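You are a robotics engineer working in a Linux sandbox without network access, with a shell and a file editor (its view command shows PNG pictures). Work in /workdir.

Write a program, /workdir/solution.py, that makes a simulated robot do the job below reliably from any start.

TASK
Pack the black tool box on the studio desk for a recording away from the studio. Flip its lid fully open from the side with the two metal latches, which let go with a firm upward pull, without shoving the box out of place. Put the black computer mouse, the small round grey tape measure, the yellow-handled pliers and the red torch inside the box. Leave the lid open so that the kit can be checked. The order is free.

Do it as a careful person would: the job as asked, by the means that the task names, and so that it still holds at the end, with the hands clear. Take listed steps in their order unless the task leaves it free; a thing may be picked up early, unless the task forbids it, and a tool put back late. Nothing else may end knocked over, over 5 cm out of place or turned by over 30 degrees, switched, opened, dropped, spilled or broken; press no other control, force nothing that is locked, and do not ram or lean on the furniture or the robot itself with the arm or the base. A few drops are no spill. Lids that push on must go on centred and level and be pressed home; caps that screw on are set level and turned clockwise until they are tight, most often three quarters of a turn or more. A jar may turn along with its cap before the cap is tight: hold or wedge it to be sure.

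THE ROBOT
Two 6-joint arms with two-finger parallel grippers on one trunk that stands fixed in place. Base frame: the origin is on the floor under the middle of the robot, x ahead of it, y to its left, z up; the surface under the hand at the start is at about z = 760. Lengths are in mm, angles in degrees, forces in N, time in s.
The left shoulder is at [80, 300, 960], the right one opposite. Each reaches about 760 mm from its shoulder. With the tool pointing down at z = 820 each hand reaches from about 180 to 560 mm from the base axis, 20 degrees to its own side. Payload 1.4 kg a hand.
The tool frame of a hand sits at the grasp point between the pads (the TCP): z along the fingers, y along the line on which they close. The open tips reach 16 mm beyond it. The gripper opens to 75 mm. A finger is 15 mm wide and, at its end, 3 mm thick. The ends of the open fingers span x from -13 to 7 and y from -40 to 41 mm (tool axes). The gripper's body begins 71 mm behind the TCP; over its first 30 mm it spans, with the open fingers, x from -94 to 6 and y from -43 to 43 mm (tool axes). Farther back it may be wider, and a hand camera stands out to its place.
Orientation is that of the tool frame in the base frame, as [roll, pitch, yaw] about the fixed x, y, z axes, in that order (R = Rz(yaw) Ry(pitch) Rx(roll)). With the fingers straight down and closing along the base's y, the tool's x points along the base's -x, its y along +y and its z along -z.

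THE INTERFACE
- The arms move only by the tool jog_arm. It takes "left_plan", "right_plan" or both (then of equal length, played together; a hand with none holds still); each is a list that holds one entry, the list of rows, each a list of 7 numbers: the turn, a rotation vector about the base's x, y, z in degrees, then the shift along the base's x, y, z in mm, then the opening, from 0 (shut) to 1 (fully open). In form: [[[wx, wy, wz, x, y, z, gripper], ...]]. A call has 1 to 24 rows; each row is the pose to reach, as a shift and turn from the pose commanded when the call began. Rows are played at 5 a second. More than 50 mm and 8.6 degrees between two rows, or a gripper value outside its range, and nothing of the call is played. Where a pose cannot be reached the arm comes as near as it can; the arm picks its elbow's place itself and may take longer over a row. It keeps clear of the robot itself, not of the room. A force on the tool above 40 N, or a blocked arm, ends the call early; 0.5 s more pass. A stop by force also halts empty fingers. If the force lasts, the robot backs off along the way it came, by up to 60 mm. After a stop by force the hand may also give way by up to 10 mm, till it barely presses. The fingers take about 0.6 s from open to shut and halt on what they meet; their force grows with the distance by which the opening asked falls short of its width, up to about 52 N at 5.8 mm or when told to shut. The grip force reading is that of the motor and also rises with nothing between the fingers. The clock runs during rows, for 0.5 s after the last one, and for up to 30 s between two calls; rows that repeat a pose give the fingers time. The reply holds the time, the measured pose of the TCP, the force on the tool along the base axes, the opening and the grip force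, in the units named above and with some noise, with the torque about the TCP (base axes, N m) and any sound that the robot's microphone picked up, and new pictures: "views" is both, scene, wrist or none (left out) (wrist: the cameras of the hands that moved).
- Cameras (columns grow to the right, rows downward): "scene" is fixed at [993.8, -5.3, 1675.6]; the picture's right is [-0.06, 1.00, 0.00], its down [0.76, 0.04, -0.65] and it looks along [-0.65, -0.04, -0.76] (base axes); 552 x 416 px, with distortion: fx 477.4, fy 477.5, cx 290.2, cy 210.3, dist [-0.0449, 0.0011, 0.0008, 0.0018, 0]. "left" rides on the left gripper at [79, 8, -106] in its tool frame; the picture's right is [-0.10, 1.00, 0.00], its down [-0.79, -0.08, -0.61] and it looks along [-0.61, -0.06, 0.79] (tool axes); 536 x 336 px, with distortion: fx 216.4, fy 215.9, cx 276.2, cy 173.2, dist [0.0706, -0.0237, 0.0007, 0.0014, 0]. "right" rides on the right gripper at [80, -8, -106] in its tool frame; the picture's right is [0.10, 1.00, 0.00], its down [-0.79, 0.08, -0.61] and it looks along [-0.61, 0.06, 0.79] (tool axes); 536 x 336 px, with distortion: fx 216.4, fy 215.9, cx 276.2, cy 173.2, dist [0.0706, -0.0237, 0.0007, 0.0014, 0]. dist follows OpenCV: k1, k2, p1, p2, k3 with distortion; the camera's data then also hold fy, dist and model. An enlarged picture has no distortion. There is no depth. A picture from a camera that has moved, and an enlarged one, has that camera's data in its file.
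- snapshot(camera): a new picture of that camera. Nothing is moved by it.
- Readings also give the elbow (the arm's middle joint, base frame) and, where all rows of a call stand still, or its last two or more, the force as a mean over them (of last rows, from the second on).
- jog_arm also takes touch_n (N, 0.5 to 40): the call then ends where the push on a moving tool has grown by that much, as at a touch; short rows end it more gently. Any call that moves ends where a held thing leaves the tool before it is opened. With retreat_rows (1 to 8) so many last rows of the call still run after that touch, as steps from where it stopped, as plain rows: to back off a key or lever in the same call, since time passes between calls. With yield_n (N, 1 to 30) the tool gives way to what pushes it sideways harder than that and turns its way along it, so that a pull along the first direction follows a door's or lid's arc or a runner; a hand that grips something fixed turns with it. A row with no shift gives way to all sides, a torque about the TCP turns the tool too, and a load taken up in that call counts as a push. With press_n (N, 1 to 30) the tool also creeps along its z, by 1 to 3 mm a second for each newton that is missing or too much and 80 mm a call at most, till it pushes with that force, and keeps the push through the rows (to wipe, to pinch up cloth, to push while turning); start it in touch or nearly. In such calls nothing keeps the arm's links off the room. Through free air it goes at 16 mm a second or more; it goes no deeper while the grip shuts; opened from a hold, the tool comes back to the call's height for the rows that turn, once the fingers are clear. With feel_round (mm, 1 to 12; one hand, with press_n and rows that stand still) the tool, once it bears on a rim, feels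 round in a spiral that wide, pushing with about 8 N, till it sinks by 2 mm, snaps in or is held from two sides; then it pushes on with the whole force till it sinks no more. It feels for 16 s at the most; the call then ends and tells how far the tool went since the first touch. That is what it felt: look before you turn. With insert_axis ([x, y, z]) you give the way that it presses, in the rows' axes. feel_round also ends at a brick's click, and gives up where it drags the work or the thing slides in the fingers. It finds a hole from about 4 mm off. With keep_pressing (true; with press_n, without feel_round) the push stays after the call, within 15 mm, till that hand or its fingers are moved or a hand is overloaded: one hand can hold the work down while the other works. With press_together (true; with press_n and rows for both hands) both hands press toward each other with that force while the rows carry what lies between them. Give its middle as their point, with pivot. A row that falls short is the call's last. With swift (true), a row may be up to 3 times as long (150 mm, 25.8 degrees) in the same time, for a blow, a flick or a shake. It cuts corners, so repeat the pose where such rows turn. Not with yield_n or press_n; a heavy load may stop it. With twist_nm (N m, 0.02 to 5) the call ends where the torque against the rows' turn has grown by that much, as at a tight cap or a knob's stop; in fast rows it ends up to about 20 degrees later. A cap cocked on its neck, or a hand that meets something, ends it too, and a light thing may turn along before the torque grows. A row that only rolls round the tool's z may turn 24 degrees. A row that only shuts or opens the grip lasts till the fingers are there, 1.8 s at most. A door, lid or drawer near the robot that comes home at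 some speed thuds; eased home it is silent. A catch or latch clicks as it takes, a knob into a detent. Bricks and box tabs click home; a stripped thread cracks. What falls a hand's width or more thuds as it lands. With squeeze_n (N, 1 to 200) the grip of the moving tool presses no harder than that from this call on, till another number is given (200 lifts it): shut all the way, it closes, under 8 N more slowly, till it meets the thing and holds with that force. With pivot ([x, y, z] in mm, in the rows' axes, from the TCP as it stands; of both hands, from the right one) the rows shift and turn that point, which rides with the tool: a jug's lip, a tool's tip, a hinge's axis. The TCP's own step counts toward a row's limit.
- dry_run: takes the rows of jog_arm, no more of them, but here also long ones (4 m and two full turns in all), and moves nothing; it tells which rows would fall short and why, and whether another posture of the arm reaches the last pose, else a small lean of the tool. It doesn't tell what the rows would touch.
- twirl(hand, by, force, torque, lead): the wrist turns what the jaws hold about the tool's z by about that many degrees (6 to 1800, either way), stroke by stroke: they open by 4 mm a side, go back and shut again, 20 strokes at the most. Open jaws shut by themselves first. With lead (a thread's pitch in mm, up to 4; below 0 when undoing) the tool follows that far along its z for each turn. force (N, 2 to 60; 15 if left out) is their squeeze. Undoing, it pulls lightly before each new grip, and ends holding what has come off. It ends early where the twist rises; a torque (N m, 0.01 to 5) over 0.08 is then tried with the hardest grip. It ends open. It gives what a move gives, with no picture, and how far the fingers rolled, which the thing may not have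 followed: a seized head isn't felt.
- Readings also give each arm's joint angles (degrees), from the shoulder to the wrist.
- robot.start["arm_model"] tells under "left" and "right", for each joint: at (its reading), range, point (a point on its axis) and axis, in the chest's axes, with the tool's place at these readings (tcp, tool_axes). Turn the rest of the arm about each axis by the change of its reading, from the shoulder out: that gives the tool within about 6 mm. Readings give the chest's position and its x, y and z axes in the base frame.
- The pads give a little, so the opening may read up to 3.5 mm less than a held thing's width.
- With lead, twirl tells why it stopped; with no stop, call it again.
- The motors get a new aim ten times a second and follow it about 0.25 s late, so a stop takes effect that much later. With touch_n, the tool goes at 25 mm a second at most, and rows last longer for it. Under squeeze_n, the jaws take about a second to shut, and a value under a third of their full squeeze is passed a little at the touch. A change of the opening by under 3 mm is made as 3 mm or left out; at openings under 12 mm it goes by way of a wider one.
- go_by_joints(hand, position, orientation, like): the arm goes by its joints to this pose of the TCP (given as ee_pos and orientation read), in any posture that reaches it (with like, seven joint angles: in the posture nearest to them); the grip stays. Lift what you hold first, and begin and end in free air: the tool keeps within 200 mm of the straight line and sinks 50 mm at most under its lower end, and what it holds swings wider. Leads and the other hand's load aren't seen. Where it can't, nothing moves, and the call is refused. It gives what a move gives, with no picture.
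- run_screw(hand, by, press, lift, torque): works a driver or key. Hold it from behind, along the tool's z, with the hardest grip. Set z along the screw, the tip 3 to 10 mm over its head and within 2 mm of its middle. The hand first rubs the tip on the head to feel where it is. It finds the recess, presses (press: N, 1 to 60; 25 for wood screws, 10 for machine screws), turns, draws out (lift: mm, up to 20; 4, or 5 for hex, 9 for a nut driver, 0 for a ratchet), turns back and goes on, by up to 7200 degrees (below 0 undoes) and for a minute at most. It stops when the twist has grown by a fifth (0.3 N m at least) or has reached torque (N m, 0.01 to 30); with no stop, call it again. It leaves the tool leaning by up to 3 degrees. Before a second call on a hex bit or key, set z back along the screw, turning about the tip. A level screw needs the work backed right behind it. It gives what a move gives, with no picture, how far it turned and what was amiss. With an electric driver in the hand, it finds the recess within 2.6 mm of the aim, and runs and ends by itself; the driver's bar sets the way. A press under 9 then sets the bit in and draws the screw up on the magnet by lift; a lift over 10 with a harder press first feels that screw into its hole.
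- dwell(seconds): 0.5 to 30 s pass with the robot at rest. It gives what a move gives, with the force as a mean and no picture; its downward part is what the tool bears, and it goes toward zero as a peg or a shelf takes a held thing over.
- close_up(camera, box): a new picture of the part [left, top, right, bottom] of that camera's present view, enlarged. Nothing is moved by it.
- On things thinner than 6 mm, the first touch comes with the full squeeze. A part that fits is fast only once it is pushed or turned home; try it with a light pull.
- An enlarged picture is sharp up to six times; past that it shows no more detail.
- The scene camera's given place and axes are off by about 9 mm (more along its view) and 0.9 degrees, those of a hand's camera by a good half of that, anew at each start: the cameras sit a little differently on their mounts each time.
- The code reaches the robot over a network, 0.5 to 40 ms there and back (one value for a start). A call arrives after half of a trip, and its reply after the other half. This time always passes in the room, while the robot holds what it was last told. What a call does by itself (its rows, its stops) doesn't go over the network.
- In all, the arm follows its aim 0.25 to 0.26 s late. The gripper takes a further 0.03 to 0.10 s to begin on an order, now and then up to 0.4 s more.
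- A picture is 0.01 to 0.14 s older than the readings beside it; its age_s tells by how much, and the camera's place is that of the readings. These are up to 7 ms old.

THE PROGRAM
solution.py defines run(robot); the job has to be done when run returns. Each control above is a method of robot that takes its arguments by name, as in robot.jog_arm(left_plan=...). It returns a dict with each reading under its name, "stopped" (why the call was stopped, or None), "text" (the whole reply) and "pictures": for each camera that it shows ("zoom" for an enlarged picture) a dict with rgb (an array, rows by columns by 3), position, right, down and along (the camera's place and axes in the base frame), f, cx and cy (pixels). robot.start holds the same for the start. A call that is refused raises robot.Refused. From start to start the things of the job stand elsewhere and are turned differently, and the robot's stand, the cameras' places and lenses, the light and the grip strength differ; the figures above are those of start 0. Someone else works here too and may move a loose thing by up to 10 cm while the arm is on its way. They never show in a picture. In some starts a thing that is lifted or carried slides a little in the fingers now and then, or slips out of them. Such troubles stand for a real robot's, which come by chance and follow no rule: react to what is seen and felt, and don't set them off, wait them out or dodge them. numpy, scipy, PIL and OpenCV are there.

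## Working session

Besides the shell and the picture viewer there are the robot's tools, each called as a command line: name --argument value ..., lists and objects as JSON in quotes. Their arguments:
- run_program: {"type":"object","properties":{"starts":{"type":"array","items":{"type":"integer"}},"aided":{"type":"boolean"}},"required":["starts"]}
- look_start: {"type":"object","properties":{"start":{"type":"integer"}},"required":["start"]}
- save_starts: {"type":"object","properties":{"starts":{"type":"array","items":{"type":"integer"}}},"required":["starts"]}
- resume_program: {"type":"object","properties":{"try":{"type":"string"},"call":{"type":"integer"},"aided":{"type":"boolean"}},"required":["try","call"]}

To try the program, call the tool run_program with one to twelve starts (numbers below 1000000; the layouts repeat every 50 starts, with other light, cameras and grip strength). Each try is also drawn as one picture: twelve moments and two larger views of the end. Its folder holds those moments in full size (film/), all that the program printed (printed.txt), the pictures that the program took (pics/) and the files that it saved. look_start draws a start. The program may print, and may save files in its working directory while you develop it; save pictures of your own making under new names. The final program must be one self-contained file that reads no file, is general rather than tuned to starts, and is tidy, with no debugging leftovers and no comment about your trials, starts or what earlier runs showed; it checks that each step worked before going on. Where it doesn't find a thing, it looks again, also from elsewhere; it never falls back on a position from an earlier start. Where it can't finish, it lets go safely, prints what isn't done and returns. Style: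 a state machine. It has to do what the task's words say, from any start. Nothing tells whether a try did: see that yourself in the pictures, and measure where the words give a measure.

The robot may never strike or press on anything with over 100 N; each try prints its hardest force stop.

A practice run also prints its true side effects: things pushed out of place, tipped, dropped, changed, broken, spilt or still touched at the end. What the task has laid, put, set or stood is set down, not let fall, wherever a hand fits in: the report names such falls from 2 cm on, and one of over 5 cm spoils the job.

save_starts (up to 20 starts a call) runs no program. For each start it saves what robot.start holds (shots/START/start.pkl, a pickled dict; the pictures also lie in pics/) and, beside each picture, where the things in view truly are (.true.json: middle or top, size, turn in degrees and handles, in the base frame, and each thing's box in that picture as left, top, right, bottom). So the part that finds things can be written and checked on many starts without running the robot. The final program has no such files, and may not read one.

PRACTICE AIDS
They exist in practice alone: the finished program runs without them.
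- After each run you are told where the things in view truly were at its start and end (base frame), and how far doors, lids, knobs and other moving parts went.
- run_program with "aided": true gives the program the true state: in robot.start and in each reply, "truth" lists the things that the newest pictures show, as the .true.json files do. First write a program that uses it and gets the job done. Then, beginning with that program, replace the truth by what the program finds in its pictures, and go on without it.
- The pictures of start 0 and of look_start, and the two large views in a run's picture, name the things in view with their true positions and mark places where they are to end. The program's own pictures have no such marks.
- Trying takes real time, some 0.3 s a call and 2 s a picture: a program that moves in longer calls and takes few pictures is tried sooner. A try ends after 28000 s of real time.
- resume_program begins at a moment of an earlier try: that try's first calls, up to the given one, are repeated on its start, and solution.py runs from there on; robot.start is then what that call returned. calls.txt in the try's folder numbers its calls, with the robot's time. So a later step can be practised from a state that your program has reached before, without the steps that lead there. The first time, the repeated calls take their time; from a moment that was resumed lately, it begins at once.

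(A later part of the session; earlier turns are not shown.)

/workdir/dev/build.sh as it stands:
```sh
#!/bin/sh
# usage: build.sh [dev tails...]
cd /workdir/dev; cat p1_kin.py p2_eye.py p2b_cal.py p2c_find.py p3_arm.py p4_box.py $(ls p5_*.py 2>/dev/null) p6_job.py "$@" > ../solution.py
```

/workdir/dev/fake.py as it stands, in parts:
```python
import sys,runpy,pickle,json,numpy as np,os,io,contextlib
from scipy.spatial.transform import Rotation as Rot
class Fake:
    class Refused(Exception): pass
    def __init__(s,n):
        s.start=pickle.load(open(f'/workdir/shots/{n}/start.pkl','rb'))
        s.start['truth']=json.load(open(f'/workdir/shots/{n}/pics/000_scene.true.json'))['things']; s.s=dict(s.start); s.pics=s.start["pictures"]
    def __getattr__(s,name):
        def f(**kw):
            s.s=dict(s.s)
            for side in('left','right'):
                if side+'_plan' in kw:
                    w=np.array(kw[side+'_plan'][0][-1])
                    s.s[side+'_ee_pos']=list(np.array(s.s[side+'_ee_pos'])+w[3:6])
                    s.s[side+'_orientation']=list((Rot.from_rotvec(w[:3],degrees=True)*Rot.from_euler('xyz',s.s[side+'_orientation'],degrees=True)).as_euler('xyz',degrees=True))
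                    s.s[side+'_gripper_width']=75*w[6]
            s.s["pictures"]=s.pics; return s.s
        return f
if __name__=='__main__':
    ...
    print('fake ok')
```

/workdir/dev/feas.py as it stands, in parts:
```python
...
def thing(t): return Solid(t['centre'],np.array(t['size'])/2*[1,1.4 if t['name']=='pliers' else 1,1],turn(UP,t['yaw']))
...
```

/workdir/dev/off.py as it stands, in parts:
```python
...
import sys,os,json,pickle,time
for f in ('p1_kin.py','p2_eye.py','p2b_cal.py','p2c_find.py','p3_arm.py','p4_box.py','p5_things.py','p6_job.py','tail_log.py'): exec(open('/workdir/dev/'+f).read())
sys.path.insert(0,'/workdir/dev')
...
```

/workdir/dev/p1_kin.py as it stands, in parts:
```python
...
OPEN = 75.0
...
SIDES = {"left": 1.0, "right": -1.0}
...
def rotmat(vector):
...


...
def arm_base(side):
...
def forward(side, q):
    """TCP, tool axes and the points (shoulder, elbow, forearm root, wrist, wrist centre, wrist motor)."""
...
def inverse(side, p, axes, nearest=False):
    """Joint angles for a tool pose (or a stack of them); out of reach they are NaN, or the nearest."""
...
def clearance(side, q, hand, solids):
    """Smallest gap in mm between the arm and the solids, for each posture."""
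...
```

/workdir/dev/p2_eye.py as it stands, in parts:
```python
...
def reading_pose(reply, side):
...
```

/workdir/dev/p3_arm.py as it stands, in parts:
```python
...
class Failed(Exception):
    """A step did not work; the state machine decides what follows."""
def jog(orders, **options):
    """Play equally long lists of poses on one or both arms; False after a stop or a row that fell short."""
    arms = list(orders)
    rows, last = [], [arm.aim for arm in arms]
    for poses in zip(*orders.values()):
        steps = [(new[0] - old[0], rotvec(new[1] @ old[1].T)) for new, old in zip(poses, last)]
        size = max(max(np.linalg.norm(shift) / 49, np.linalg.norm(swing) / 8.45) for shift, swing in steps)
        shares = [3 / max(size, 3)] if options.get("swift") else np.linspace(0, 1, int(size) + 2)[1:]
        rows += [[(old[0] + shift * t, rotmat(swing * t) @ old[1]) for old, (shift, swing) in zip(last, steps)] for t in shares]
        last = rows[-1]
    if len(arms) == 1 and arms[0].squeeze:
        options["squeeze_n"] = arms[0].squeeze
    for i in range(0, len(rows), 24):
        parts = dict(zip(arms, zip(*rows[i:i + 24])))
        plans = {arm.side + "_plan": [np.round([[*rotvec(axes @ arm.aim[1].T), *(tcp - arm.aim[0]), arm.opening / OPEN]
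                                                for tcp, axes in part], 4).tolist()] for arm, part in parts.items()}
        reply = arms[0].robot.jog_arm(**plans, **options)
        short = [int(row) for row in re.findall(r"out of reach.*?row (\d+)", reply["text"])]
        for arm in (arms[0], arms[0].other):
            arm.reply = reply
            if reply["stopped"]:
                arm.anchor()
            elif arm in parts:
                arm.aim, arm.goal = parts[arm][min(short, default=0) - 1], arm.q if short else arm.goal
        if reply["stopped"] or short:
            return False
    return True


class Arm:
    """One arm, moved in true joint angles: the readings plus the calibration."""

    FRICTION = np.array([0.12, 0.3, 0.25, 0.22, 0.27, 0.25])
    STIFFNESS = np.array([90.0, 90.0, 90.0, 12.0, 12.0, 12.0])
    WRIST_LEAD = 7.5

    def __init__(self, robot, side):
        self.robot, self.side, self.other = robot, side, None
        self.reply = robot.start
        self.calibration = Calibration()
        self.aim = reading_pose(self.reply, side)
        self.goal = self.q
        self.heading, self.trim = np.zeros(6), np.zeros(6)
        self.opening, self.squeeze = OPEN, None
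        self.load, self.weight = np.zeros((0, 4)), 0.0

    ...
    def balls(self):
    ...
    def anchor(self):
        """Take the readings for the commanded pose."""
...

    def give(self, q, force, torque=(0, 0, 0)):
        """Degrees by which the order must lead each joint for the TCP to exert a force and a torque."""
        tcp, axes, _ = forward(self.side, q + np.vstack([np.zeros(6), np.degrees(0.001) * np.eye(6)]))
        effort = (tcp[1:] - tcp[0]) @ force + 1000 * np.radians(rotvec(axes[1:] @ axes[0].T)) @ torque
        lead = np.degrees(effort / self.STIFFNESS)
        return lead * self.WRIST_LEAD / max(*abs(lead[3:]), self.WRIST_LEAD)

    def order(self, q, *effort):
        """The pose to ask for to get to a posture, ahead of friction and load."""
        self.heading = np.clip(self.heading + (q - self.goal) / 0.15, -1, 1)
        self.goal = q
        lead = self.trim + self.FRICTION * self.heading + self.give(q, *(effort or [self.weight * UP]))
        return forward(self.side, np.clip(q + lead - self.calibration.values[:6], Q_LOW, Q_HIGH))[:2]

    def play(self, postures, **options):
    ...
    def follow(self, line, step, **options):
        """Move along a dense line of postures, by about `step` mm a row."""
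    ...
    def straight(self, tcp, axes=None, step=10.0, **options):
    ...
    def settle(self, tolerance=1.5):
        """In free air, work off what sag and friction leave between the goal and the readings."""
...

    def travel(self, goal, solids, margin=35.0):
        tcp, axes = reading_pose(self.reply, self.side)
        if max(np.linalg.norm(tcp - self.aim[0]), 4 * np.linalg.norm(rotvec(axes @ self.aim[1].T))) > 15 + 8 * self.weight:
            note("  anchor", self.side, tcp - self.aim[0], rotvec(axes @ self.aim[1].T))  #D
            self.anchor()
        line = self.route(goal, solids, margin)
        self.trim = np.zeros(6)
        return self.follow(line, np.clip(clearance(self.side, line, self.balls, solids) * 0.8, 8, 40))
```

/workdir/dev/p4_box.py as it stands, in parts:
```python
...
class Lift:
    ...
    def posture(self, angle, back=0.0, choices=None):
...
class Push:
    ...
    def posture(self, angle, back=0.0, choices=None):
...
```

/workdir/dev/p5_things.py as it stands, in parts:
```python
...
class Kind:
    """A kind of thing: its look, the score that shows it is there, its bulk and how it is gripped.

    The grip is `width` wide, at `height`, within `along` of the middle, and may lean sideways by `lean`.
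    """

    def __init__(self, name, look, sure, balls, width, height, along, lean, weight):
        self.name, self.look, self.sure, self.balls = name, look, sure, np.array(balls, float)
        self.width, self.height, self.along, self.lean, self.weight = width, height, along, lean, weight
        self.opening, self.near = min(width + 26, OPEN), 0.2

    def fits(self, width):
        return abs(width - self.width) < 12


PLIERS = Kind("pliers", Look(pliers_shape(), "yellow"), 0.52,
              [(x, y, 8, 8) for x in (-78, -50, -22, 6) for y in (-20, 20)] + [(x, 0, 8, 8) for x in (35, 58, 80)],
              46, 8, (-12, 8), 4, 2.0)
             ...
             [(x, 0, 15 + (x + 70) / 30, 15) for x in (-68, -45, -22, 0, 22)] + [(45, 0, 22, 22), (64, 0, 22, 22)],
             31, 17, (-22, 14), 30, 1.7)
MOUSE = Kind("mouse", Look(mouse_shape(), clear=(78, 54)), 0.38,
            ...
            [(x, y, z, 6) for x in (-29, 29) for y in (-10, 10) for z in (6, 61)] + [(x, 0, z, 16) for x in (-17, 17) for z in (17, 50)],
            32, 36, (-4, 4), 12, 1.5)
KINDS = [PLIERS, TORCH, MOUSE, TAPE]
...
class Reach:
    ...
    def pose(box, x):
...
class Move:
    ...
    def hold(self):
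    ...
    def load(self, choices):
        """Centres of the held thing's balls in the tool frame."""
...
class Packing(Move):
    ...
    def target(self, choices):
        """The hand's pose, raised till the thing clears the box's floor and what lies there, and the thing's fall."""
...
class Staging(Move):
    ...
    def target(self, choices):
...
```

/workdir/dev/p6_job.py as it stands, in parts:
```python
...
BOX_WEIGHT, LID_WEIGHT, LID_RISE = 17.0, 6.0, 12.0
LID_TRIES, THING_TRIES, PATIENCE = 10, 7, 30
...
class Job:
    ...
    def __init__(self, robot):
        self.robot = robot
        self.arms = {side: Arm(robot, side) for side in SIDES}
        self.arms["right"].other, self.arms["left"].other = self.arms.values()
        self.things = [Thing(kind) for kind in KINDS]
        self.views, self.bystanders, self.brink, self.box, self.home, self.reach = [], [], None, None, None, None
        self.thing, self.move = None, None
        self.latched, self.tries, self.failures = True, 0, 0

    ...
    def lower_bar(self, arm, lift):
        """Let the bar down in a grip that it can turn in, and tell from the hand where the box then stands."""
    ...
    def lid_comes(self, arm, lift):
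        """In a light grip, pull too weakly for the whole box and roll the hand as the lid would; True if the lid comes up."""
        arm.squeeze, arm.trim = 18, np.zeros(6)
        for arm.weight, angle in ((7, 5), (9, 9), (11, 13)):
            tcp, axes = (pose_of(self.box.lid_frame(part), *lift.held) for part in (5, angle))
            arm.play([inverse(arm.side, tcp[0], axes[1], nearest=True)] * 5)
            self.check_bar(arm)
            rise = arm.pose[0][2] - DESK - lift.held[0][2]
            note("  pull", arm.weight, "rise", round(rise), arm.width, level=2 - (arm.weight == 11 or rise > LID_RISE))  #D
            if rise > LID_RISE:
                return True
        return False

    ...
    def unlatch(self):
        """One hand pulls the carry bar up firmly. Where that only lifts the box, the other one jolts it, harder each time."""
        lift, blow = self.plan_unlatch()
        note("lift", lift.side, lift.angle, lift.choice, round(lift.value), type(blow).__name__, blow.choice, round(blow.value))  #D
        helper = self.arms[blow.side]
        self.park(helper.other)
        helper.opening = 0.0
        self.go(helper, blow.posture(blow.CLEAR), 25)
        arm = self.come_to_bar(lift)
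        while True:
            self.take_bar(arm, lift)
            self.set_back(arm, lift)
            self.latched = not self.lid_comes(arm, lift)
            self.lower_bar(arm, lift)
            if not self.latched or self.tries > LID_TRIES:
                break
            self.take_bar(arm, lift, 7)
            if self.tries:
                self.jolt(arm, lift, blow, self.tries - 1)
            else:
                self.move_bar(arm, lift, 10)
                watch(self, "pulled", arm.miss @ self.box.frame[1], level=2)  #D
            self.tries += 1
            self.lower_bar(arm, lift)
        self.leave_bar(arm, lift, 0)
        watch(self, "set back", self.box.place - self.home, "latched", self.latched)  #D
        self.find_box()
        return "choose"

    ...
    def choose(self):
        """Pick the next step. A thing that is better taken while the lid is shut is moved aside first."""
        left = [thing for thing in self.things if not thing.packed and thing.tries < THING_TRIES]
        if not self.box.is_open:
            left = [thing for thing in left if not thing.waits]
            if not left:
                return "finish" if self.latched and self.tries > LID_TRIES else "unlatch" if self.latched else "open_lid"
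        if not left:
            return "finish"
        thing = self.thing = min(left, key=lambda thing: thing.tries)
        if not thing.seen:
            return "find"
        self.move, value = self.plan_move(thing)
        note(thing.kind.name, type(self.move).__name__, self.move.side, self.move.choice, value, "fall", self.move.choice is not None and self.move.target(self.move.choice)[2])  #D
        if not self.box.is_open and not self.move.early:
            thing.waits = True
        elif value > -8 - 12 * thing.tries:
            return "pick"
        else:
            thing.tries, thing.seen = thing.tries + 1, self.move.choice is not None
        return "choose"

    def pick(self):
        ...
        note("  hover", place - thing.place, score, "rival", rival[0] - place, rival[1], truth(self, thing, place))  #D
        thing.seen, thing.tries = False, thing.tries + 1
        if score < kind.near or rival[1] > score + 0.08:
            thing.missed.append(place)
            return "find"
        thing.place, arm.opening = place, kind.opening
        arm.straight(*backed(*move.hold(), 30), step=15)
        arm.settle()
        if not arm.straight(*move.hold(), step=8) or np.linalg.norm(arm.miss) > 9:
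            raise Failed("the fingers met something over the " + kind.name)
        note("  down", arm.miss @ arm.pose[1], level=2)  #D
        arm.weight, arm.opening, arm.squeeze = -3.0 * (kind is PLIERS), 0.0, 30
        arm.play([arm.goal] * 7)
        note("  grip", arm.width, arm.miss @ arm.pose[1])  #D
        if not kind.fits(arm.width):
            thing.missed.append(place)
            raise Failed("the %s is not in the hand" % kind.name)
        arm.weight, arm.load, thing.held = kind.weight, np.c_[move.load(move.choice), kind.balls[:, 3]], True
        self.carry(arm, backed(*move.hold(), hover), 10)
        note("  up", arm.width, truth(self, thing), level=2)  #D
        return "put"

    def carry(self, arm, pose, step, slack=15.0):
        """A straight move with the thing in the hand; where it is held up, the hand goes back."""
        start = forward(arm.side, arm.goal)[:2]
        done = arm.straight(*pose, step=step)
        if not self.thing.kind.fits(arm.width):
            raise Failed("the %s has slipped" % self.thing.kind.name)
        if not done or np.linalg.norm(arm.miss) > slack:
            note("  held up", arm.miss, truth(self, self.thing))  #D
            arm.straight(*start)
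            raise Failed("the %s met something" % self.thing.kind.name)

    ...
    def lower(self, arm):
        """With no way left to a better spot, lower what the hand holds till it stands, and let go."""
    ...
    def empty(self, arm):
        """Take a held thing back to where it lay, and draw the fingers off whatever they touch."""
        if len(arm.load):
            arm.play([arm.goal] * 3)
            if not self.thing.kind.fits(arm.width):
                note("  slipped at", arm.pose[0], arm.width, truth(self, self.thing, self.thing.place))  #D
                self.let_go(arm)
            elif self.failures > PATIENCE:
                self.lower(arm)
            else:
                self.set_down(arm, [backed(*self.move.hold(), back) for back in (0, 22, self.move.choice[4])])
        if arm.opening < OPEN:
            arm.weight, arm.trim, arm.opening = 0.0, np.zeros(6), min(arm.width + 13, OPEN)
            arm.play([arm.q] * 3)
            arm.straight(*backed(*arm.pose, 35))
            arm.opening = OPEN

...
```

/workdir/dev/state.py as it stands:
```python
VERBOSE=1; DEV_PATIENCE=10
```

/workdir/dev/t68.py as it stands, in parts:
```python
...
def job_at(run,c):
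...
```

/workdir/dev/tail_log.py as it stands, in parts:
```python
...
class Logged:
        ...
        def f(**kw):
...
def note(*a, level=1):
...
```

View /workdir/view/v.png

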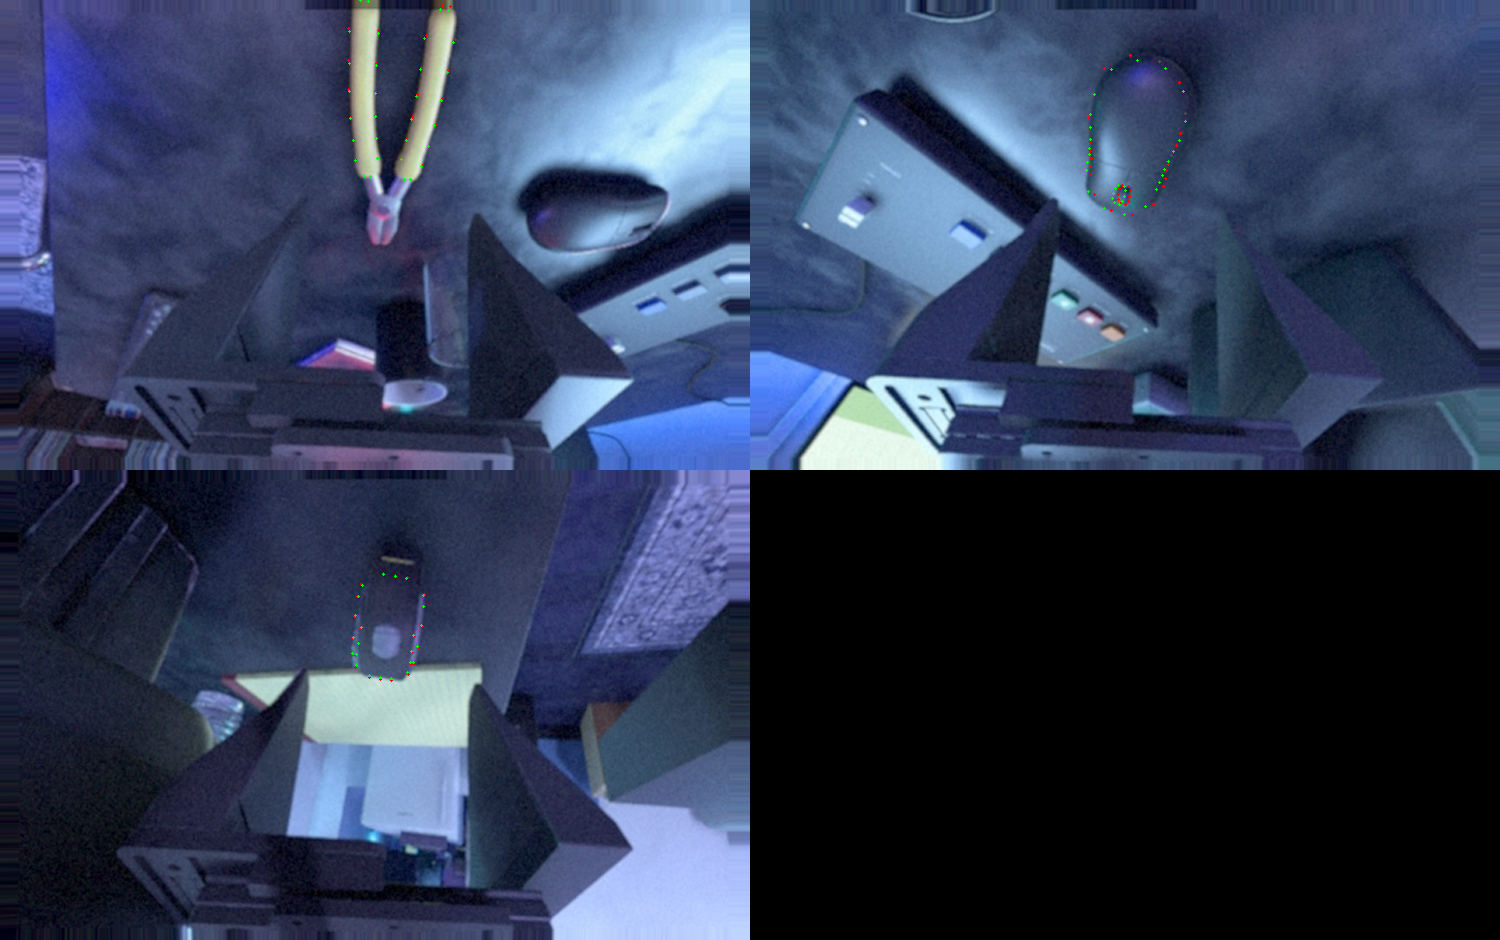

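```bash
cd /workdir/dev; export OMP_NUM_THREADS=1; cat > t70.py <<'E'
from off import *
np.set_printoptions(precision=2)
R=[]
for run in ('050_start7','050_start4','038_start34','038_start7','032_start16','032_start19','017_start2','018_start15'):
    s,log=pickle.load(open('../runs/%s/log.pkl'%run,'rb'))
    aim={side:reading_pose(s,side) for side in SIDES}; h={side:np.zeros(6) for side in SIDES}; qa={side:inverse(side,*aim[side],nearest=True) for side in SIDES}
    for i,(n,k,r) in enumerate(log):
        if n!='jog_arm': continue
        for side in SIDES:
            if side+'_plan' in k:
                a0=aim[side]; run_=np.zeros(6)
                for row in np.array(k[side+'_plan'][0]):
                    aim[side]=a0[0]+row[3:6],rotmat(row[:3])@a0[1]; q=inverse(side,*aim[side],nearest=True); d=q-qa[side]; qa[side]=q
                    h[side]=np.where(d*h[side]<0,np.clip(h[side],-1.5,1.5)+d,h[side]+d)
                qr=inverse(side,*reading_pose(r,side),nearest=True)
                if not r['stopped'] and 'out of reach' not in r['text'] and r[side+'_gripper_width']>55 and r[side+'_grasp_force']<3 and not k.get('swift'):
                    R.append((run,i+1,side,qr,qa[side]-qr,h[side].copy(),np.abs(d).max(),np.array(r[side+'_joint angles'])))
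            if r['stopped']: aim[side]=reading_pose(r,side); qa[side]=inverse(side,*aim[side],nearest=True); h[side]=np.zeros(6)
pickle.dump(R,open('/tmp/fr.pkl','wb'))
Q,E,H=[np.array([r[i] for r in R]) for i in (3,4,5)]
reach=np.array([np.linalg.norm((forward(r[2],r[3])[2][4]-arm_base(r[2]))[:2]) for r in R]); print(len(R))
for j in range(6):
    o='j%d '%j
    for lo,hi in ((0,250),(250,330),(330,420),(420,480),(480,600)):
        m=(reach>=lo)&(reach<hi); o+='| %d-%d '%(lo,hi)
        for sg in (-1,1):
            e=E[m&(H[:,j]*sg>3),j]; o+='%5.2f(%.2f,%d) '%(np.median(e),np.median(abs(e-np.median(e))),len(e)) if len(e) else '  -  '
    print(o)
for r in R:
    if r[0]=='050_start7' and (232<=r[1]<=241 or 260<=r[1]<=266): print(r[1],r[3].round(1),r[4],r[5].round(1),r[7])
E
python3 t70.py
```

```text
375
j0 | 0-250 -0.25(0.16,71)  0.21(0.14,86) | 250-330 -0.25(0.11,21)  0.19(0.08,17) | 330-420 -0.23(0.07,58)  0.18(0.06,50) | 420-480 -0.11(0.09,3)  0.30(0.04,7) | 480-600 -0.17(0.03,8)  0.35(0.00,1) 
j1 | 0-250 -0.31(0.15,118)  0.29(0.22,18) | 250-330 -0.62(0.18,7)  0.41(0.15,34) | 330-420 -0.66(0.11,21)  0.48(0.18,92) | 420-480 -0.72(0.17,10)  0.69(0.33,5) | 480-600 -0.25(0.56,2)  0.72(0.16,10) 
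j2 | 0-250 -0.22(0.23,46)  0.35(0.15,99) | 250-330 -0.25(0.60,20)  0.31(0.19,25) | 330-420 -0.47(0.27,92)  0.26(0.30,29) | 420-480 -0.60(0.37,3)  0.27(0.19,11) | 480-600 -0.43(1.70,5)  0.25(0.20,7) 
j3 | 0-250 -0.31(0.21,45)  0.21(0.19,63) | 250-330 -0.42(0.19,25)  0.08(0.38,17) | 330-420 -0.40(0.33,29)  0.27(0.15,48) | 420-480 -0.38(0.17,8)  0.43(0.40,8) | 480-600 -0.25(0.13,4)  0.19(0.50,7) 
j4 | 0-250 -0.29(0.17,57)  0.37(0.17,64) | 250-330 -0.49(0.13,18)  0.55(0.15,22) | 330-420 -0.43(0.12,48)  0.40(0.11,56) | 420-480 -0.25(0.07,6)  0.22(0.10,7) | 480-600 -0.35(0.02,9)  0.22(0.14,2) 
j5 | 0-250 -0.34(0.13,75)  0.37(0.16,67) | 250-330 -0.37(0.20,17)  0.45(0.23,20) | 330-420 -0.39(0.15,53)  0.34(0.16,56) | 420-480 -0.24(0.01,4)  0.42(0.16,8) | 480-600 -0.28(0.13,4)  0.59(0.01,3) 
232 [ -5.3  64.2  29.2  77.8  -0.5 -55.3] [-0.16 -0.06  1.18 -0.56 -0.34  0.  ] [ -19.4   56.1  -67.4    5.8  -53.4 -154.6] [ -5.3  64.    0.   29.6  77.5  90.6 -55.2]
233 [ -5.4  64.1  30.6  77.   -0.6 -55. ] [-0.16 -0.73  0.9  -0.53 -0.35  0.37] [-19.4   0.8  -0.4   0.8 -53.4  -0.9] [ -5.4  64.1   0.   30.5  77.1  90.6 -55. ]
236 [ -5.7  70.8  31.6  69.   -0.9 -51.9] [-0.14 -0.87  1.3  -0.47 -0.34  0.37] [-19.7   7.3   0.6  -7.2 -53.8   2.3] [ -5.7  70.7   0.   31.6  69.   90.9 -51.9]
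237 [ -5.6  70.4  32.9  69.1  -0.9 -51.9] [-0.18 -1.51  0.91 -0.52 -0.36  0.4 ] [ -1.5   0.5   1.5  -1.5 -53.8   2.3] [ -5.6  70.4   0.   32.9  69.1  91.  -51.8]
238 [ -5.7  69.7  32.2  69.   -1.1 -51.8] [-0.19 -1.38  0.93 -0.47 -0.19  0.38] [ -1.5  -0.    0.9  -1.5 -53.8   2.3] [ -5.6  69.8   0.   32.1  69.1  91.1 -51.8]
239 [ -5.7  69.5  33.1  69.   -0.8 -51.9] [-0.16 -1.18  0.73 -0.46  0.14  0.42] [-1.5 -0.   1.5 -1.4 -0.9  1.5] [ -5.7  69.5   0.   33.1  69.   90.9 -51.8]
240 [ -5.7  69.6  33.   69.   -0.9 -51.9] [-0.17 -0.55  0.13 -0.43  0.11  0.43] [-1.5  0.6  0.8 -1.4 -1.   1.5] [ -5.7  69.5   0.   33.1  69.   90.9 -51.8]
241 [ -5.6  70.7  35.3  64.6  -0.8 -51.6] [-0.08  0.85  0.05 -0.27 -0.    0.29] [-1.4  3.2  3.  -5.7 -1.   1.6] [ -5.7  70.8   0.   35.   64.7  90.7 -51.7]
260 [ 65.   51.8  53.6  42.8  -2.8 -11.1] [-0.24  0.67  0.53  0.26 -0.45  0.66] [-5.2 31.5 16.8 44.5 -3.1  2.7] [ 65.   51.7   0.   53.8  42.7  92.8 -11.1]
261 [ 65.   52.   54.3  43.1  -3.  -10.7] [-0.34  0.71  0.13  0.04 -0.37  0.59] [-5.3 31.8 17.  44.5 -3.3  3. ] [ 65.   52.1   0.   54.2  43.1  93.  -10.7]
264 [ 64.7  65.1  41.5  42.2  -3.1 -10.4] [-0.17  1.56 -2.15  1.44 -0.37  0.39] [ -5.4  45.8 -13.5   2.1  -3.3   3.1] [ 64.6  65.    0.   41.7  42.1  93.  -10.5]
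265 [ 64.7  66.7  38.1  44.4  -3.  -10.6] [-0.12  0.73 -0.43  0.19 -0.37  0.05] [ -1.5  46.6 -15.2   3.   -1.5   0.9] [ 64.7  66.7   0.   38.2  44.3  93.  -10.6]
266 [ 64.6  76.8  24.   48.4  -3.  -10.7] [-0.09 -0.07  1.27 -0.61 -0.36  0.06] [ -1.5  55.8 -27.6   6.2  -1.4   0.9] [ 64.6  76.7   0.   24.2  48.2  93.  -10.6]
```

```bash
cd /workdir/dev; export OMP_NUM_THREADS=1; python3 t57.py 050_start7 84 96 0; python3 - <<'E'
from off import *
R=pickle.load(open('/tmp/fr.pkl','rb')); np.set_printoptions(precision=2)
for run in sorted({r[0] for r in R}):
  for side in SIDES:
    S=[r for r in R if r[0]==run and r[2]==side and r[3][2]>45]; Q,E,H=[np.array([r[i] for r in S]) for i in (3,4,5)]
    reach=np.array([np.linalg.norm((forward(r[2],r[3])[2][4]-arm_base(r[2]))[:2]) for r in S])
    f=[np.median((E[:,j]*np.sign(H[:,j]))[abs(H[:,j])>3]) for j in range(6)]
    m=abs(H[:,1])>3; print(run,side[0],len(S),np.array(f),'shoulder/model',np.median((E[m,1]*np.sign(H[m,1]))/(0.12+0.0012*reach[m])).round(2))
E
```

```text
84 l n5 ask[  7   9 -24] at[ 12   6 201] F[-2 -5  7] w23 
85 l n3 ask[0 0 0] at[ 12   6 200] F[2 6 2] w22 
86 r n1 ask[5 1 1] at[  3 206 133] F[-2 -1  1] w0 
87 l n3 ask[-17 -17  59] at[ 23  -1 202] F[ 2 -2  0] w22 r n3 ask[-2  1  2] at[ 10 142 128] F[0 1 1] w0 STOP
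89 r n5 ask[-7 65  7] at[  5 206 136] F[ 3 -2 -6] w0 
90 l n7 ask[-13   8  -4] at[ 22  -1 202] F[ 6  5 -4] w22 
91 l n3 ask[0 0 0] at[ 22  -1 202] F[ 6  6 -3] w22 
92 l n4 ask[10 -8  5] at[ 11  15 208] F[ 4 12 -4] w50 
93 l n3 ask[  5   6 -18] at[ 10   8 211] F[-1 -2  4] w28 
94 l n5 ask[ 2  2 -6] at[  9   6 211] F[0 1 3] w23 
95 l n3 ask[0 0 0] at[  9   8 214] F[-1 -2  5] w0 
96 l n3 ask[-20   2  39] at[  0  22 214] F[-1  0 -1] w13 
017_start2 l 13 [0.25 0.48 0.23 0.37 0.33 0.47] shoulder/model 1.13
017_start2 r 13 [0.25 0.39 0.46 0.29 0.43 0.33] shoulder/model 0.92
018_start15 l 18 [0.14 0.41 0.47 0.26 0.15 0.44] shoulder/model 0.87
018_start15 r 16 [0.25 0.34 0.3  0.35 0.4  0.33] shoulder/model 0.77
032_start16 l 13 [0.17 0.37 0.4  0.41 0.36 0.58] shoulder/model 0.64
032_start16 r 16 [0.15 0.38 0.45 0.27 0.36 0.29] shoulder/model 0.81
032_start19 l 13 [0.23 0.53 0.53 0.31 0.43 0.37] shoulder/model 1.02
032_start19 r 13 [0.18 0.61 0.43 0.27 0.45 0.35] shoulder/model 1.2
038_start34 l 22 [0.18 0.49 0.34 0.35 0.45 0.37] shoulder/model 1.06
038_start34 r 17 [0.2  0.52 0.64 0.41 0.56 0.49] shoulder/model 1.06
038_start7 l 14 [0.2  0.43 0.24 0.21 0.37 0.41] shoulder/model 0.96
038_start7 r 15 [0.27 0.44 0.23 0.41 0.34 0.36] shoulder/model 0.96
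050_start4 l 30 [0.28 0.31 0.36 0.21 0.46 0.32] shoulder/model 0.75
050_start4 r 60 [0.2  0.53 0.28 0.23 0.22 0.33] shoulder/model 0.99
050_start7 l 34 [0.22 0.35 0.24 0.19 0.44 0.28] shoulder/model 0.76
050_start7 r 38 [0.27 0.4  0.23 0.25 0.32 0.34] shoulder/model 0.89
```

```bash
cd /workdir/dev; python3 - <<'E'
def sub(f,*pairs):
    s=open(f).read()
    for a,b in zip(pairs[::2],pairs[1::2]):
        assert s.count(a)==1,(f,a,s.count(a)); s=s.replace(a,b)
    open(f,'w').write(s)
open('sub.py','w').write('''def sub(f,*pairs):
    s=open(f).read()
    for a,b in zip(pairs[::2],pairs[1::2]):
        assert s.count(a)==1,(f,a,s.count(a)); s=s.replace(a,b)
    open(f,'w').write(s)
''')
sub('p3_arm.py','''            if reply["stopped"]:
                arm.anchor()
''','''            if reply["stopped"]:
                arm.anchor()
                arm.adrift = True
''','''    FRICTION = np.array([0.12, 0.3, 0.25, 0.22, 0.27, 0.25])
''','''    FRICTION = np.array([0.17, 0.1, 0.3, 0.25, 0.32, 0.3])
''','''        self.heading, self.trim = np.zeros(6), np.zeros(6)
''','''        self.heading, self.trim, self.adrift = np.zeros(6), np.zeros(6), False
''','''    def give(self''','''    def lag(self, q):
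        """Degrees by which friction holds each joint back; the shoulder's grows with the arm's reach."""
        reach = np.linalg.norm((forward(self.side, q)[2][4] - arm_base(self.side))[:2])
        return (self.FRICTION + np.eye(6)[1] * reach / 900) * self.heading

    def give(self''','self.trim + self.FRICTION * self.heading + self.give','self.trim + self.lag(q) + self.give',
'''        return self.follow(line, np.clip(clearance(self.side, line, self.balls, solids) * 0.8, 8, 40))
''','''        done = self.follow(line, np.clip(clearance(self.side, line, self.balls, solids) * 0.8, 8, 40))
        if done and self.adrift and not self.weight:
            note("  adrift", self.side, self.miss)  #D
            self.aim, self.adrift = forward(self.side, self.q + self.lag(goal) - self.calibration.values[:6])[:2], False
            return self.play([goal])
        return done
''','''    def travel(self, goal, solids, margin=35.0):
''','''    def travel(self, goal, solids, margin=35.0):
        """Go round the solids to a posture. After a stop the commanded pose is known only roughly, till the arm hangs free again."""
''')
sub('p5_things.py','''    def __init__(self, name, look, sure, balls, width, height, along, lean, weight):''','''    def __init__(self, name, look, sure, balls, width, height, along, lean, weight, squeeze, press):''',
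'''        self.opening, self.near = min(width + 26, OPEN), 0.2''','''        self.squeeze, self.press, self.opening, self.near = squeeze, press, min(width + 26, OPEN), 0.2''',
'''and may lean sideways by `lean`.
''','''and may lean sideways by `lean`.
    The fingers shut with `squeeze` newtons while their tips bear on the desk with `press`.
''','4, 2.0)','4, 2.0, 45, 3.0)','30, 1.7)','30, 1.7, 45, 1.0)','8, 1.0)','8, 1.0, 28, 1.5)','12, 1.5)','12, 1.5, 40, 0.0)')
sub('p6_job.py','''        if not arm.straight(*move.hold(), step=8) or np.linalg.norm(arm.miss) > 9:
            raise Failed("the fingers met something over the " + kind.name)
        note("  down", arm.miss @ arm.pose[1], level=2)  #D
        arm.weight, arm.opening, arm.squeeze = -3.0 * (kind is PLIERS), 0.0, 30
''','''        done = arm.straight(*move.hold(), step=8)
        arm.weight = -kind.press
        done = done and arm.play([arm.goal] * 2)
        note("  down", arm.miss @ arm.pose[1], arm.goal[2])  #D
        if not done or np.linalg.norm(arm.miss) > 12:
            raise Failed("the fingers met something over the " + kind.name)
        arm.opening, arm.squeeze = 0.0, kind.squeeze
''','''        done = arm.straight(*pose, step=step)
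        if not self.thing''','''        done = arm.straight(*pose, step=step)
        if done and np.linalg.norm(arm.miss) > slack:
            arm.settle(slack)
        if not self.thing''','''            elif self.failures > PATIENCE:
                self.lower(arm)
            else:
''','''            elif self.returns == 3:
                self.lower(arm)
            else:
                self.returns += 1
''','''        arm.weight, arm.load, thing.held = kind.weight, np.c_[move.load(move.choice), kind.balls[:, 3]], True
''','''        arm.weight, arm.load = kind.weight, np.c_[move.load(move.choice), kind.balls[:, 3]]
        thing.held, self.returns = True, 0
''','''        self.latched, self.tries, self.failures = True, 0, 0''','''        self.latched, self.tries, self.failures, self.returns = True, 0, 0, 0''',
'''            self.tries += 1
            self.lower_bar(arm, lift)
''','''            self.tries += 1
            self.lower_bar(arm, lift)
            if arm.adrift:
                raise Failed("the hands were stopped short")
''')
E
cat > t71.py <<'E'
from t68 import *
for run,c in (('050_start7',211),):
    J,log,base=job_at(run,c); print(log[c-1][2]['text'][-700:]); print(np.array(log[c-1][1]['right_plan'][0][:5]))
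E
python3 t71.py
```

```text
force: 0.0
left_joint angles: [-30.0, -10.5, 0.0, 88.8, 76.1, 90.6, 2.7]
left_elbow: [36.1, 286.1, 1220.0]
right_ee_pos: [407.3, -408.4, 892.9]
right_orientation: [178.1, 10.5, 139.5]
right_force: [-2.2, -0.2, 0.2]
right_torque: [0.0, 0.0, 0.07]
right_gripper_width: 18.7
right_grasp_force: 0.1
right_joint angles: [-18.9, 21.6, 0.0, 97.8, 50.0, 92.1, 21.3]
right_elbow: [171.1, -338.0, 1204.8]
right joints allow a turn about the tool's z of: [100.0, -140.0]
chest position: [-0.0, -0.2, 960.0]
chest axes: [[1.0, 0.0, 0.0], [0.0, 1.0, 0.0], [0.0, 0.0, 1.0]]
stops so far: 2, the hardest at 40 N
stopped in row 4 (right hand): the held thing left the tool; the commanded pose is now the measured one
[[ 0.7 -0.   4.4  2.7  5.6  4.9  0. ]
 [ 1.5 -0.   8.7  5.5 11.2  9.9  0. ]
 [ 2.1 -0.1 15.  12.7 19.2 14.5  0. ]
 [ 2.6 -0.3 20.9 19.4 26.8 18.8  0. ]
 [ 3.  -0.6 27.3 26.7 35.2 23.3  0. ]]
```

```bash
cd /workdir/dev; python3 - <<'E'
from sub import sub
sub('p6_job.py','"fall", self.move.choice is not None and self.move.target(self.move.choice)[2])  #D','"fall", self.move.choice is not None and self.move.target(self.move.choice)[2], level=2 - self.box.is_open - self.move.early)  #D',
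'level=2 - (arm.weight == 11 or rise > LID_RISE))','level=2 - (rise > 8))')
E
./build.sh state.py tail_log.py
```

```text
(no output)
```

run_program --starts '[7,10]' --aided true

```text
start 7: the program ran to its end; ended at 1287 s after 608 calls; force stops 1, the hardest at 40 N; side effects: computer mouse was let fall 2 cm into its place; tape measure was let fall 2 cm into its place; picture: runs/051_start7/film.png
truly, at the start (base frame, mm): tool box lid middle [575.0, -3.0, 927.0], turned to -0.0 degrees (shut 0.0, open 105.0); computer mouse middle [576.0, -388.0, 779.0], turned -54.0 degrees; tool box middle [574.0, -3.0, 821.0], turned 89.0 degrees; tape measure middle [341.0, 234.0, 793.0], turned -109.0 degrees; pliers middle [399.0, -444.0, 768.0], turned -61.0 degrees; torch middle [325.0, 7.0, 782.0], turned -124.0 degrees; notepad middle [430.0, 430.0, 764.0], turned -90.0 degrees; water bottle middle [640.0, 390.0, 866.0], turned -90.0 degrees; tumbler middle [540.0, -510.0, 806.0], turned -90.0 degrees; lid middle [640.0, 390.0, 970.0], turned -90.0 degrees; controller record key middle [720.0, -284.0, 794.0], slid to -0.0 (shut 0.0, open 3.0); controller play key middle [720.0, -318.0, 794.0], slid to -0.0 (shut 0.0, open 3.0); controller arm key middle [720.0, -250.0, 794.0], slid to -0.0 (shut 0.0, open 3.0); controller stop key middle [720.0, -352.0, 794.0], slid to -0.0 (shut 0.0, open 3.0); controller undo key middle [720.0, -386.0, 794.0], slid to -0.0 (shut 0.0, open 3.0); controller bounce key middle [720.0, -420.0, 794.0], slid to -0.0 (shut 0.0, open 3.0)
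truly, at the end (base frame, mm): tool box lid middle [396.0, 5.0, 977.0], turned to 105.0 degrees (shut 0.0, open 105.0); computer mouse middle [604.0, 103.0, 783.0], turned -1.0 degrees; tool box middle [571.0, 10.0, 821.0], turned 92.0 degrees; tape measure middle [560.0, -107.0, 797.0], turned -91.0 degrees; pliers middle [419.0, -358.0, 768.0], turned -137.0 degrees; torch middle [524.0, 115.0, 785.0], turned -66.0 degrees; notepad middle [430.0, 430.0, 764.0], turned -90.0 degrees; lid middle [640.0, 390.0, 970.0], turned -90.0 degrees; tumbler middle [540.0, -510.0, 806.0], turned -90.0 degrees; water bottle middle [640.0, 390.0, 866.0], turned -90.0 degrees; mug middle [570.0, -630.0, 807.0], turned -30.0 degrees
truly, parts that move: tool box lid turns from 0 (shut) to 105 (open) degrees: -0 at the start, -0 to 105 on the way, 105 at the end; controller record key slides from 0 (shut) to 3 (open) mm: -0 at the start, -0 to -0 on the way, -0 at the end; controller play key slides from 0 (shut) to 3 (open) mm: -0 at the start, -0 to -0 on the way, -0 at the end; controller arm key slides from 0 (shut) to 3 (open) mm: -0 at the start, -0 to -0 on the way, -0 at the end; controller stop key slides from 0 (shut) to 3 (open) mm: -0 at the start, -0 to -0 on the way, -0 at the end; controller undo key slides from 0 (shut) to 3 (open) mm: -0 at the start, -0 to -0 on the way, -0 at the end; controller bounce key slides from 0 (shut) to 3 (open) mm: -0 at the start, -0 to -0 on the way, -0 at the end; interface mute key slides from 0 (shut) to 3 (open) mm: -0 at the start, -0 to -0 on the way, -0 at the end
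20.9 -20.  185.1] 0.44 true z [ 4. 42.] tilt 0 [  7.   10.7 176.7]
  spot 3 True mouse [-34.6 -29.2  17.8] 0.38 true z [ 4. 42.] tilt 0 [ 62.5  19.9 -16. ]
  spot 4 True mouse [ 23.6 -12.7   1.9] 0.4 true z [ 4. 42.] tilt 0 [ 4.3  3.4 -0.1]
== 500 find t 1046
  spot 2 False pliers [100.6  78.4  73.4] 0.31 true z [-2. 17.] tilt 1 [ -71.9    9.  -148. ]
  spot 3 False pliers [ 105.2   75.9 -289.8] 0.36 true z [-2. 17.] tilt 1 [ -76.5   11.5 -144.9]
  spot 4 False pliers [ 104.2   75.3 -289. ] 0.39 true z [-2. 17.] tilt 1 [ -75.5   12.1 -145.7]
  spot 2 True pliers [ 147.   540.7 -184.2] 0.25 true z [-2. 17.] tilt 1 [-118.3  -93.3  109.6]
  spot 3 True pliers [ 147.4  543.  -185.3] 0.25 true z [-2. 17.] tilt 1 [-118.7  -95.6  110.6]
  spot 4 True pliers [ 138.8  563.  -186. ] 0.25 true z [-2. 17.] tilt 1 [-110.1 -115.7  111.4]
  spot 2 False pliers [ 17.5  79.7 -77.4] 0.31 true z [-2. 17.] tilt 1 [11.2  7.7  2.8]
  spot 3 False pliers [104.1  74.2  69.5] 0.35 true z [-2. 17.] tilt 1 [ -75.4   13.2 -144.1]
  spot 4 False pliers [102.2  73.7  69.6] 0.38 true z [-2. 17.] tilt 1 [ -73.5   13.7 -144.3]
  spot 2 False pliers [  73.4  128.1 -249.2] 0.38 true z [-2. 17.] tilt 1 [-44.7 -40.7 174.6]
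  spot 3 False pliers [ 24.2  79.6 -77. ] 0.4 true z [-2. 17.] tilt 1 [4.5 7.8 2.3]
  spot 4 False pliers [ 24.6  79.5 -76.2] 0.38 true z [-2. 17.] tilt 1 [4.1 7.8 1.5]
  spot 2 False pliers [  46.6  287.1 -239.1] 0.18 true z [-2. 17.] tilt 1 [-17.9 160.2 164.4]
  spot 2 False pliers [387.3 372.3 -24.2] 0.32 true z [-2. 17.] tilt 1 [  1.4  75.1 -50.5]
  spot 3 False pliers [ 363.4  475.9 -205.4] 0.27 true z [-2. 17.] tilt 1 [ 25.3 -28.6 130.7]
  spot 4 False pliers [387.2 344.2 -25.9] 0.24 true z [-2. 17.] tilt 1 [  1.5 103.2 -48.7]
  spot 2 False pliers [ -84.4  853.4 -206.8] 0.29 true z [-2. 17.] tilt 1 [113.1 -46.1 132.1]
  spot 3 False pliers [-84.6 786.2 -30.4] 0.32 true z [-2. 17.] tilt 1 [113.3  21.2 -44.3]
  spot 4 False pliers [ -83.8  852.7 -206.7] 0.34 true z [-2. 17.] tilt 1 [112.5 -45.3 132.1]
  spot 2 False pliers [161.4 783.8 -25.3] 0.36 true z [-2. 17.] tilt 1 [-132.7   23.5  -49.4]
  spot 3 False pliers [161.2 783.9 -25.8] 0.37 true z [-2. 17.] tilt 1 [-132.5   23.5  -48.9]
  spot 4 False pliers [161.3 783.9 -25.8] 0.35 true z [-2. 17.] tilt 1 [-132.6   23.4  -48.9]
The pliers is not to be seen.
== 592 finish t 1231
box fit [-2.1  2.7  0.4] 102.87 0.28 0.19
box fit [ 0.7 -0.4 -1.3] 105.01 0.35 0.23
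== 608 done t 1287
Not done: the pliers is not in the box.

start 10: the program ran to its end; ended at 1442 s after 688 calls; force stops 2, the hardest at 40 N; side effects: computer mouse was let fall 4 cm into its place; tape measure was let fall 2 cm into its place; picture: runs/051_start10/film.png
truly, at the start (base frame, mm): tool box lid middle [644.0, 82.0, 927.0], turned to -0.0 degrees (shut 0.0, open 105.0); computer mouse middle [558.0, -233.0, 779.0], turned -156.0 degrees; tool box middle [643.0, 82.0, 821.0], turned 99.0 degrees; tape measure middle [379.0, 162.0, 793.0], turned 20.0 degrees; pliers middle [342.0, -336.0, 768.0], turned -80.0 degrees; torch middle [408.0, 29.0, 782.0], turned -87.0 degrees; notepad middle [480.0, 480.0, 764.0], turned -90.0 degrees; tumbler middle [590.0, -460.0, 806.0], turned -90.0 degrees; water bottle middle [690.0, 440.0, 866.0], turned -90.0 degrees; mug middle [620.0, -580.0, 807.0], turned -30.0 degrees; controller stop key middle [770.0, -302.0, 794.0], slid to -0.0 (shut 0.0, open 3.0); controller play key middle [770.0, -268.0, 794.0], slid to -0.0 (shut 0.0, open 3.0); controller undo key middle [770.0, -336.0, 794.0], slid to -0.0 (shut 0.0, open 3.0); controller record key middle [770.0, -234.0, 794.0], slid to -0.0 (shut 0.0, open 3.0); controller bounce key middle [770.0, -370.0, 794.0], slid to -0.0 (shut 0.0, open 3.0); controller arm key middle [770.0, -200.0, 794.0], slid to -0.0 (shut 0.0, open 3.0)
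truly, at the end (base frame, mm): tool box lid middle [483.0, 61.0, 977.0], turned to 105.0 degrees (shut 0.0, open 105.0); computer mouse middle [615.0, 132.0, 783.0], turned -46.0 degrees; tool box middle [655.0, 91.0, 821.0], turned 100.0 degrees; tape measure middle [611.0, 216.0, 797.0], turned -69.0 degrees; pliers middle [315.0, -388.0, 768.0], turned -53.0 degrees; torch middle [685.0, 196.0, 785.0], turned -65.0 degrees; notepad middle [480.0, 480.0, 764.0], turned -90.0 degrees; tumbler middle [590.0, -460.0, 806.0], turned -90.0 degrees; mug middle [620.0, -580.0, 807.0], turned -30.0 degrees
truly, parts that move: tool box lid turns from 0 (shut) to 105 (open) degrees: -0 at the start, -0 to 105 on the way, 105 at the end; controller stop key slides from 0 (shut) to 3 (open) mm: -0 at the start, -0 to -0 on the way, -0 at the end; controller play key slides from 0 (shut) to 3 (open) mm: -0 at the start, -0 to -0 on the way, -0 at the end; controller undo key slides from 0 (shut) to 3 (open) mm: -0 at the start, -0 to -0 on the way, -0 at the end; controller record key slides from 0 (shut) to 3 (open) mm: -0 at the start, -0 to -0 on the way, -0 at the end; controller bounce key slides from 0 (shut) to 3 (open) mm: -0 at the start, -0 to -0 on the way, -0 at the end; controller arm key slides from 0 (shut) to 3 (open) mm: -0 at the start, -0 to -0 on the way, -0 at the end; interface speaker pair key slides from 0 (shut) to 3 (open) mm: -0 at the start, -0 to -0 on the way, -0 at the end
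-3.1] 118.79
  grip 29.1 [ 2.2 -1.1  0.4]
  over 29.1 true z [113. 254.] tilt 39 
  set 28.9 [3.6 9.9 7.6] true z [ -1. 141.] tilt 39 
  left true z [-7. 57.] tilt 36 [25.2 -6.8  6.7]
  spot 2 True torch [ 16.7 -14.4 368.9] 0.55 true z [-7. 57.] tilt 36 [ 8.5  7.6 -2.2]
== 591 find t 1254
  spot 2 False pliers [  10.5   35.5 -176.2] 0.36 true z [-2. 17.] tilt 1 [ -31.8  -89.8 -157.2]
  spot 3 False pliers [-56.1 -70.   30.7] 0.39 true z [-2. 17.] tilt 1 [34.8 15.7 -4.1]
  spot 4 False pliers [ -74.     6.9 -147.3] 0.39 true z [-2. 17.] tilt 1 [ 52.7 -61.2 173.9]
  spot 2 True pliers [ 336.4  519.7 -164.1] 0.27 true z [-2. 17.] tilt 1 [   2.3  146.  -169.3]
  spot 3 True pliers [ 268.9  579.7 -165.9] 0.25 true z [-2. 17.] tilt 1 [  69.8   86.  -167.5]
  spot 4 True pliers [ 336.3  519.7 -163.6] 0.26 true z [-2. 17.] tilt 1 [   2.4  146.  -169.8]
  spot 2 False pliers [  10.6   31.5 -176.5] 0.37 true z [-2. 17.] tilt 1 [ -31.9  -85.8 -156.9]
  spot 3 False pliers [ -72.2    4.4 -147. ] 0.39 true z [-2. 17.] tilt 1 [ 50.9 -58.7 173.6]
  spot 4 False pliers [ -98.5  -18.1 -154.4] 0.41 true z [-2. 17.] tilt 1 [  77.2  -36.2 -179. ]
  spot 2 False pliers [409.7 -75.7 -12.6] 0.37 true z [-2. 17.] tilt 1 [-71.   21.4  39.2]
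  spot 3 False pliers [ 409.1  -53.8 -186.5] 0.34 true z [-2. 17.] tilt 1 [ -70.4   -0.5 -146.9]
  spot 4 False pliers [409.8  21.3 -11. ] 0.31 true z [-2. 17.] tilt 1 [-71.1 -75.6  37.6]
  spot 2 False pliers [ -61.2  373.7 -190.7] 0.17 true z [-2. 17.] tilt 1 [  39.9  -68.  -142.7]
  spot 2 False pliers [ 85.8 308.5  -0.1] 0.27 true z [-2. 17.] tilt 1 [-107.1   -2.8   26.7]
  spot 3 False pliers [423.3  25.   -8.5] 0.25 true z [-2. 17.] tilt 1 [-84.6 -79.3  35.1]
  spot 4 False pliers [ 427.   157.9 -191. ] 0.32 true z [-2. 17.] tilt 1 [ -88.3  147.8 -142.4]
  spot 2 False pliers [  8.6 730.  -12.7] 0.23 true z [-2. 17.] tilt 1 [-29.9 -64.3  39.3]
  spot 3 False pliers [ 10.5 729.9 -12.9] 0.27 true z [-2. 17.] tilt 1 [-31.8 -64.2  39.5]
  spot 4 False pliers [ 10.5 729.9 -12.9] 0.27 true z [-2. 17.] tilt 1 [-31.8 -64.2  39.5]
  spot 2 False pliers [258.1 724.4  -8.6] 0.31 true z [-2. 17.] tilt 1 [ 80.6 -58.7  35.2]
  spot 3 False pliers [256.8 723.9  -8.6] 0.33 true z [-2. 17.] tilt 1 [ 81.9 -58.2  35.2]
  spot 4 False pliers [256.3 724.5  -8.9] 0.33 true z [-2. 17.] tilt 1 [ 82.4 -58.8  35.5]
The pliers is not to be seen.
== 680 finish t 1414
box fit [-1.8 -3.1 -0.3] 104.38 0.3 0.21
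== 688 done t 1442
Not done: the pliers is not in the box.
```

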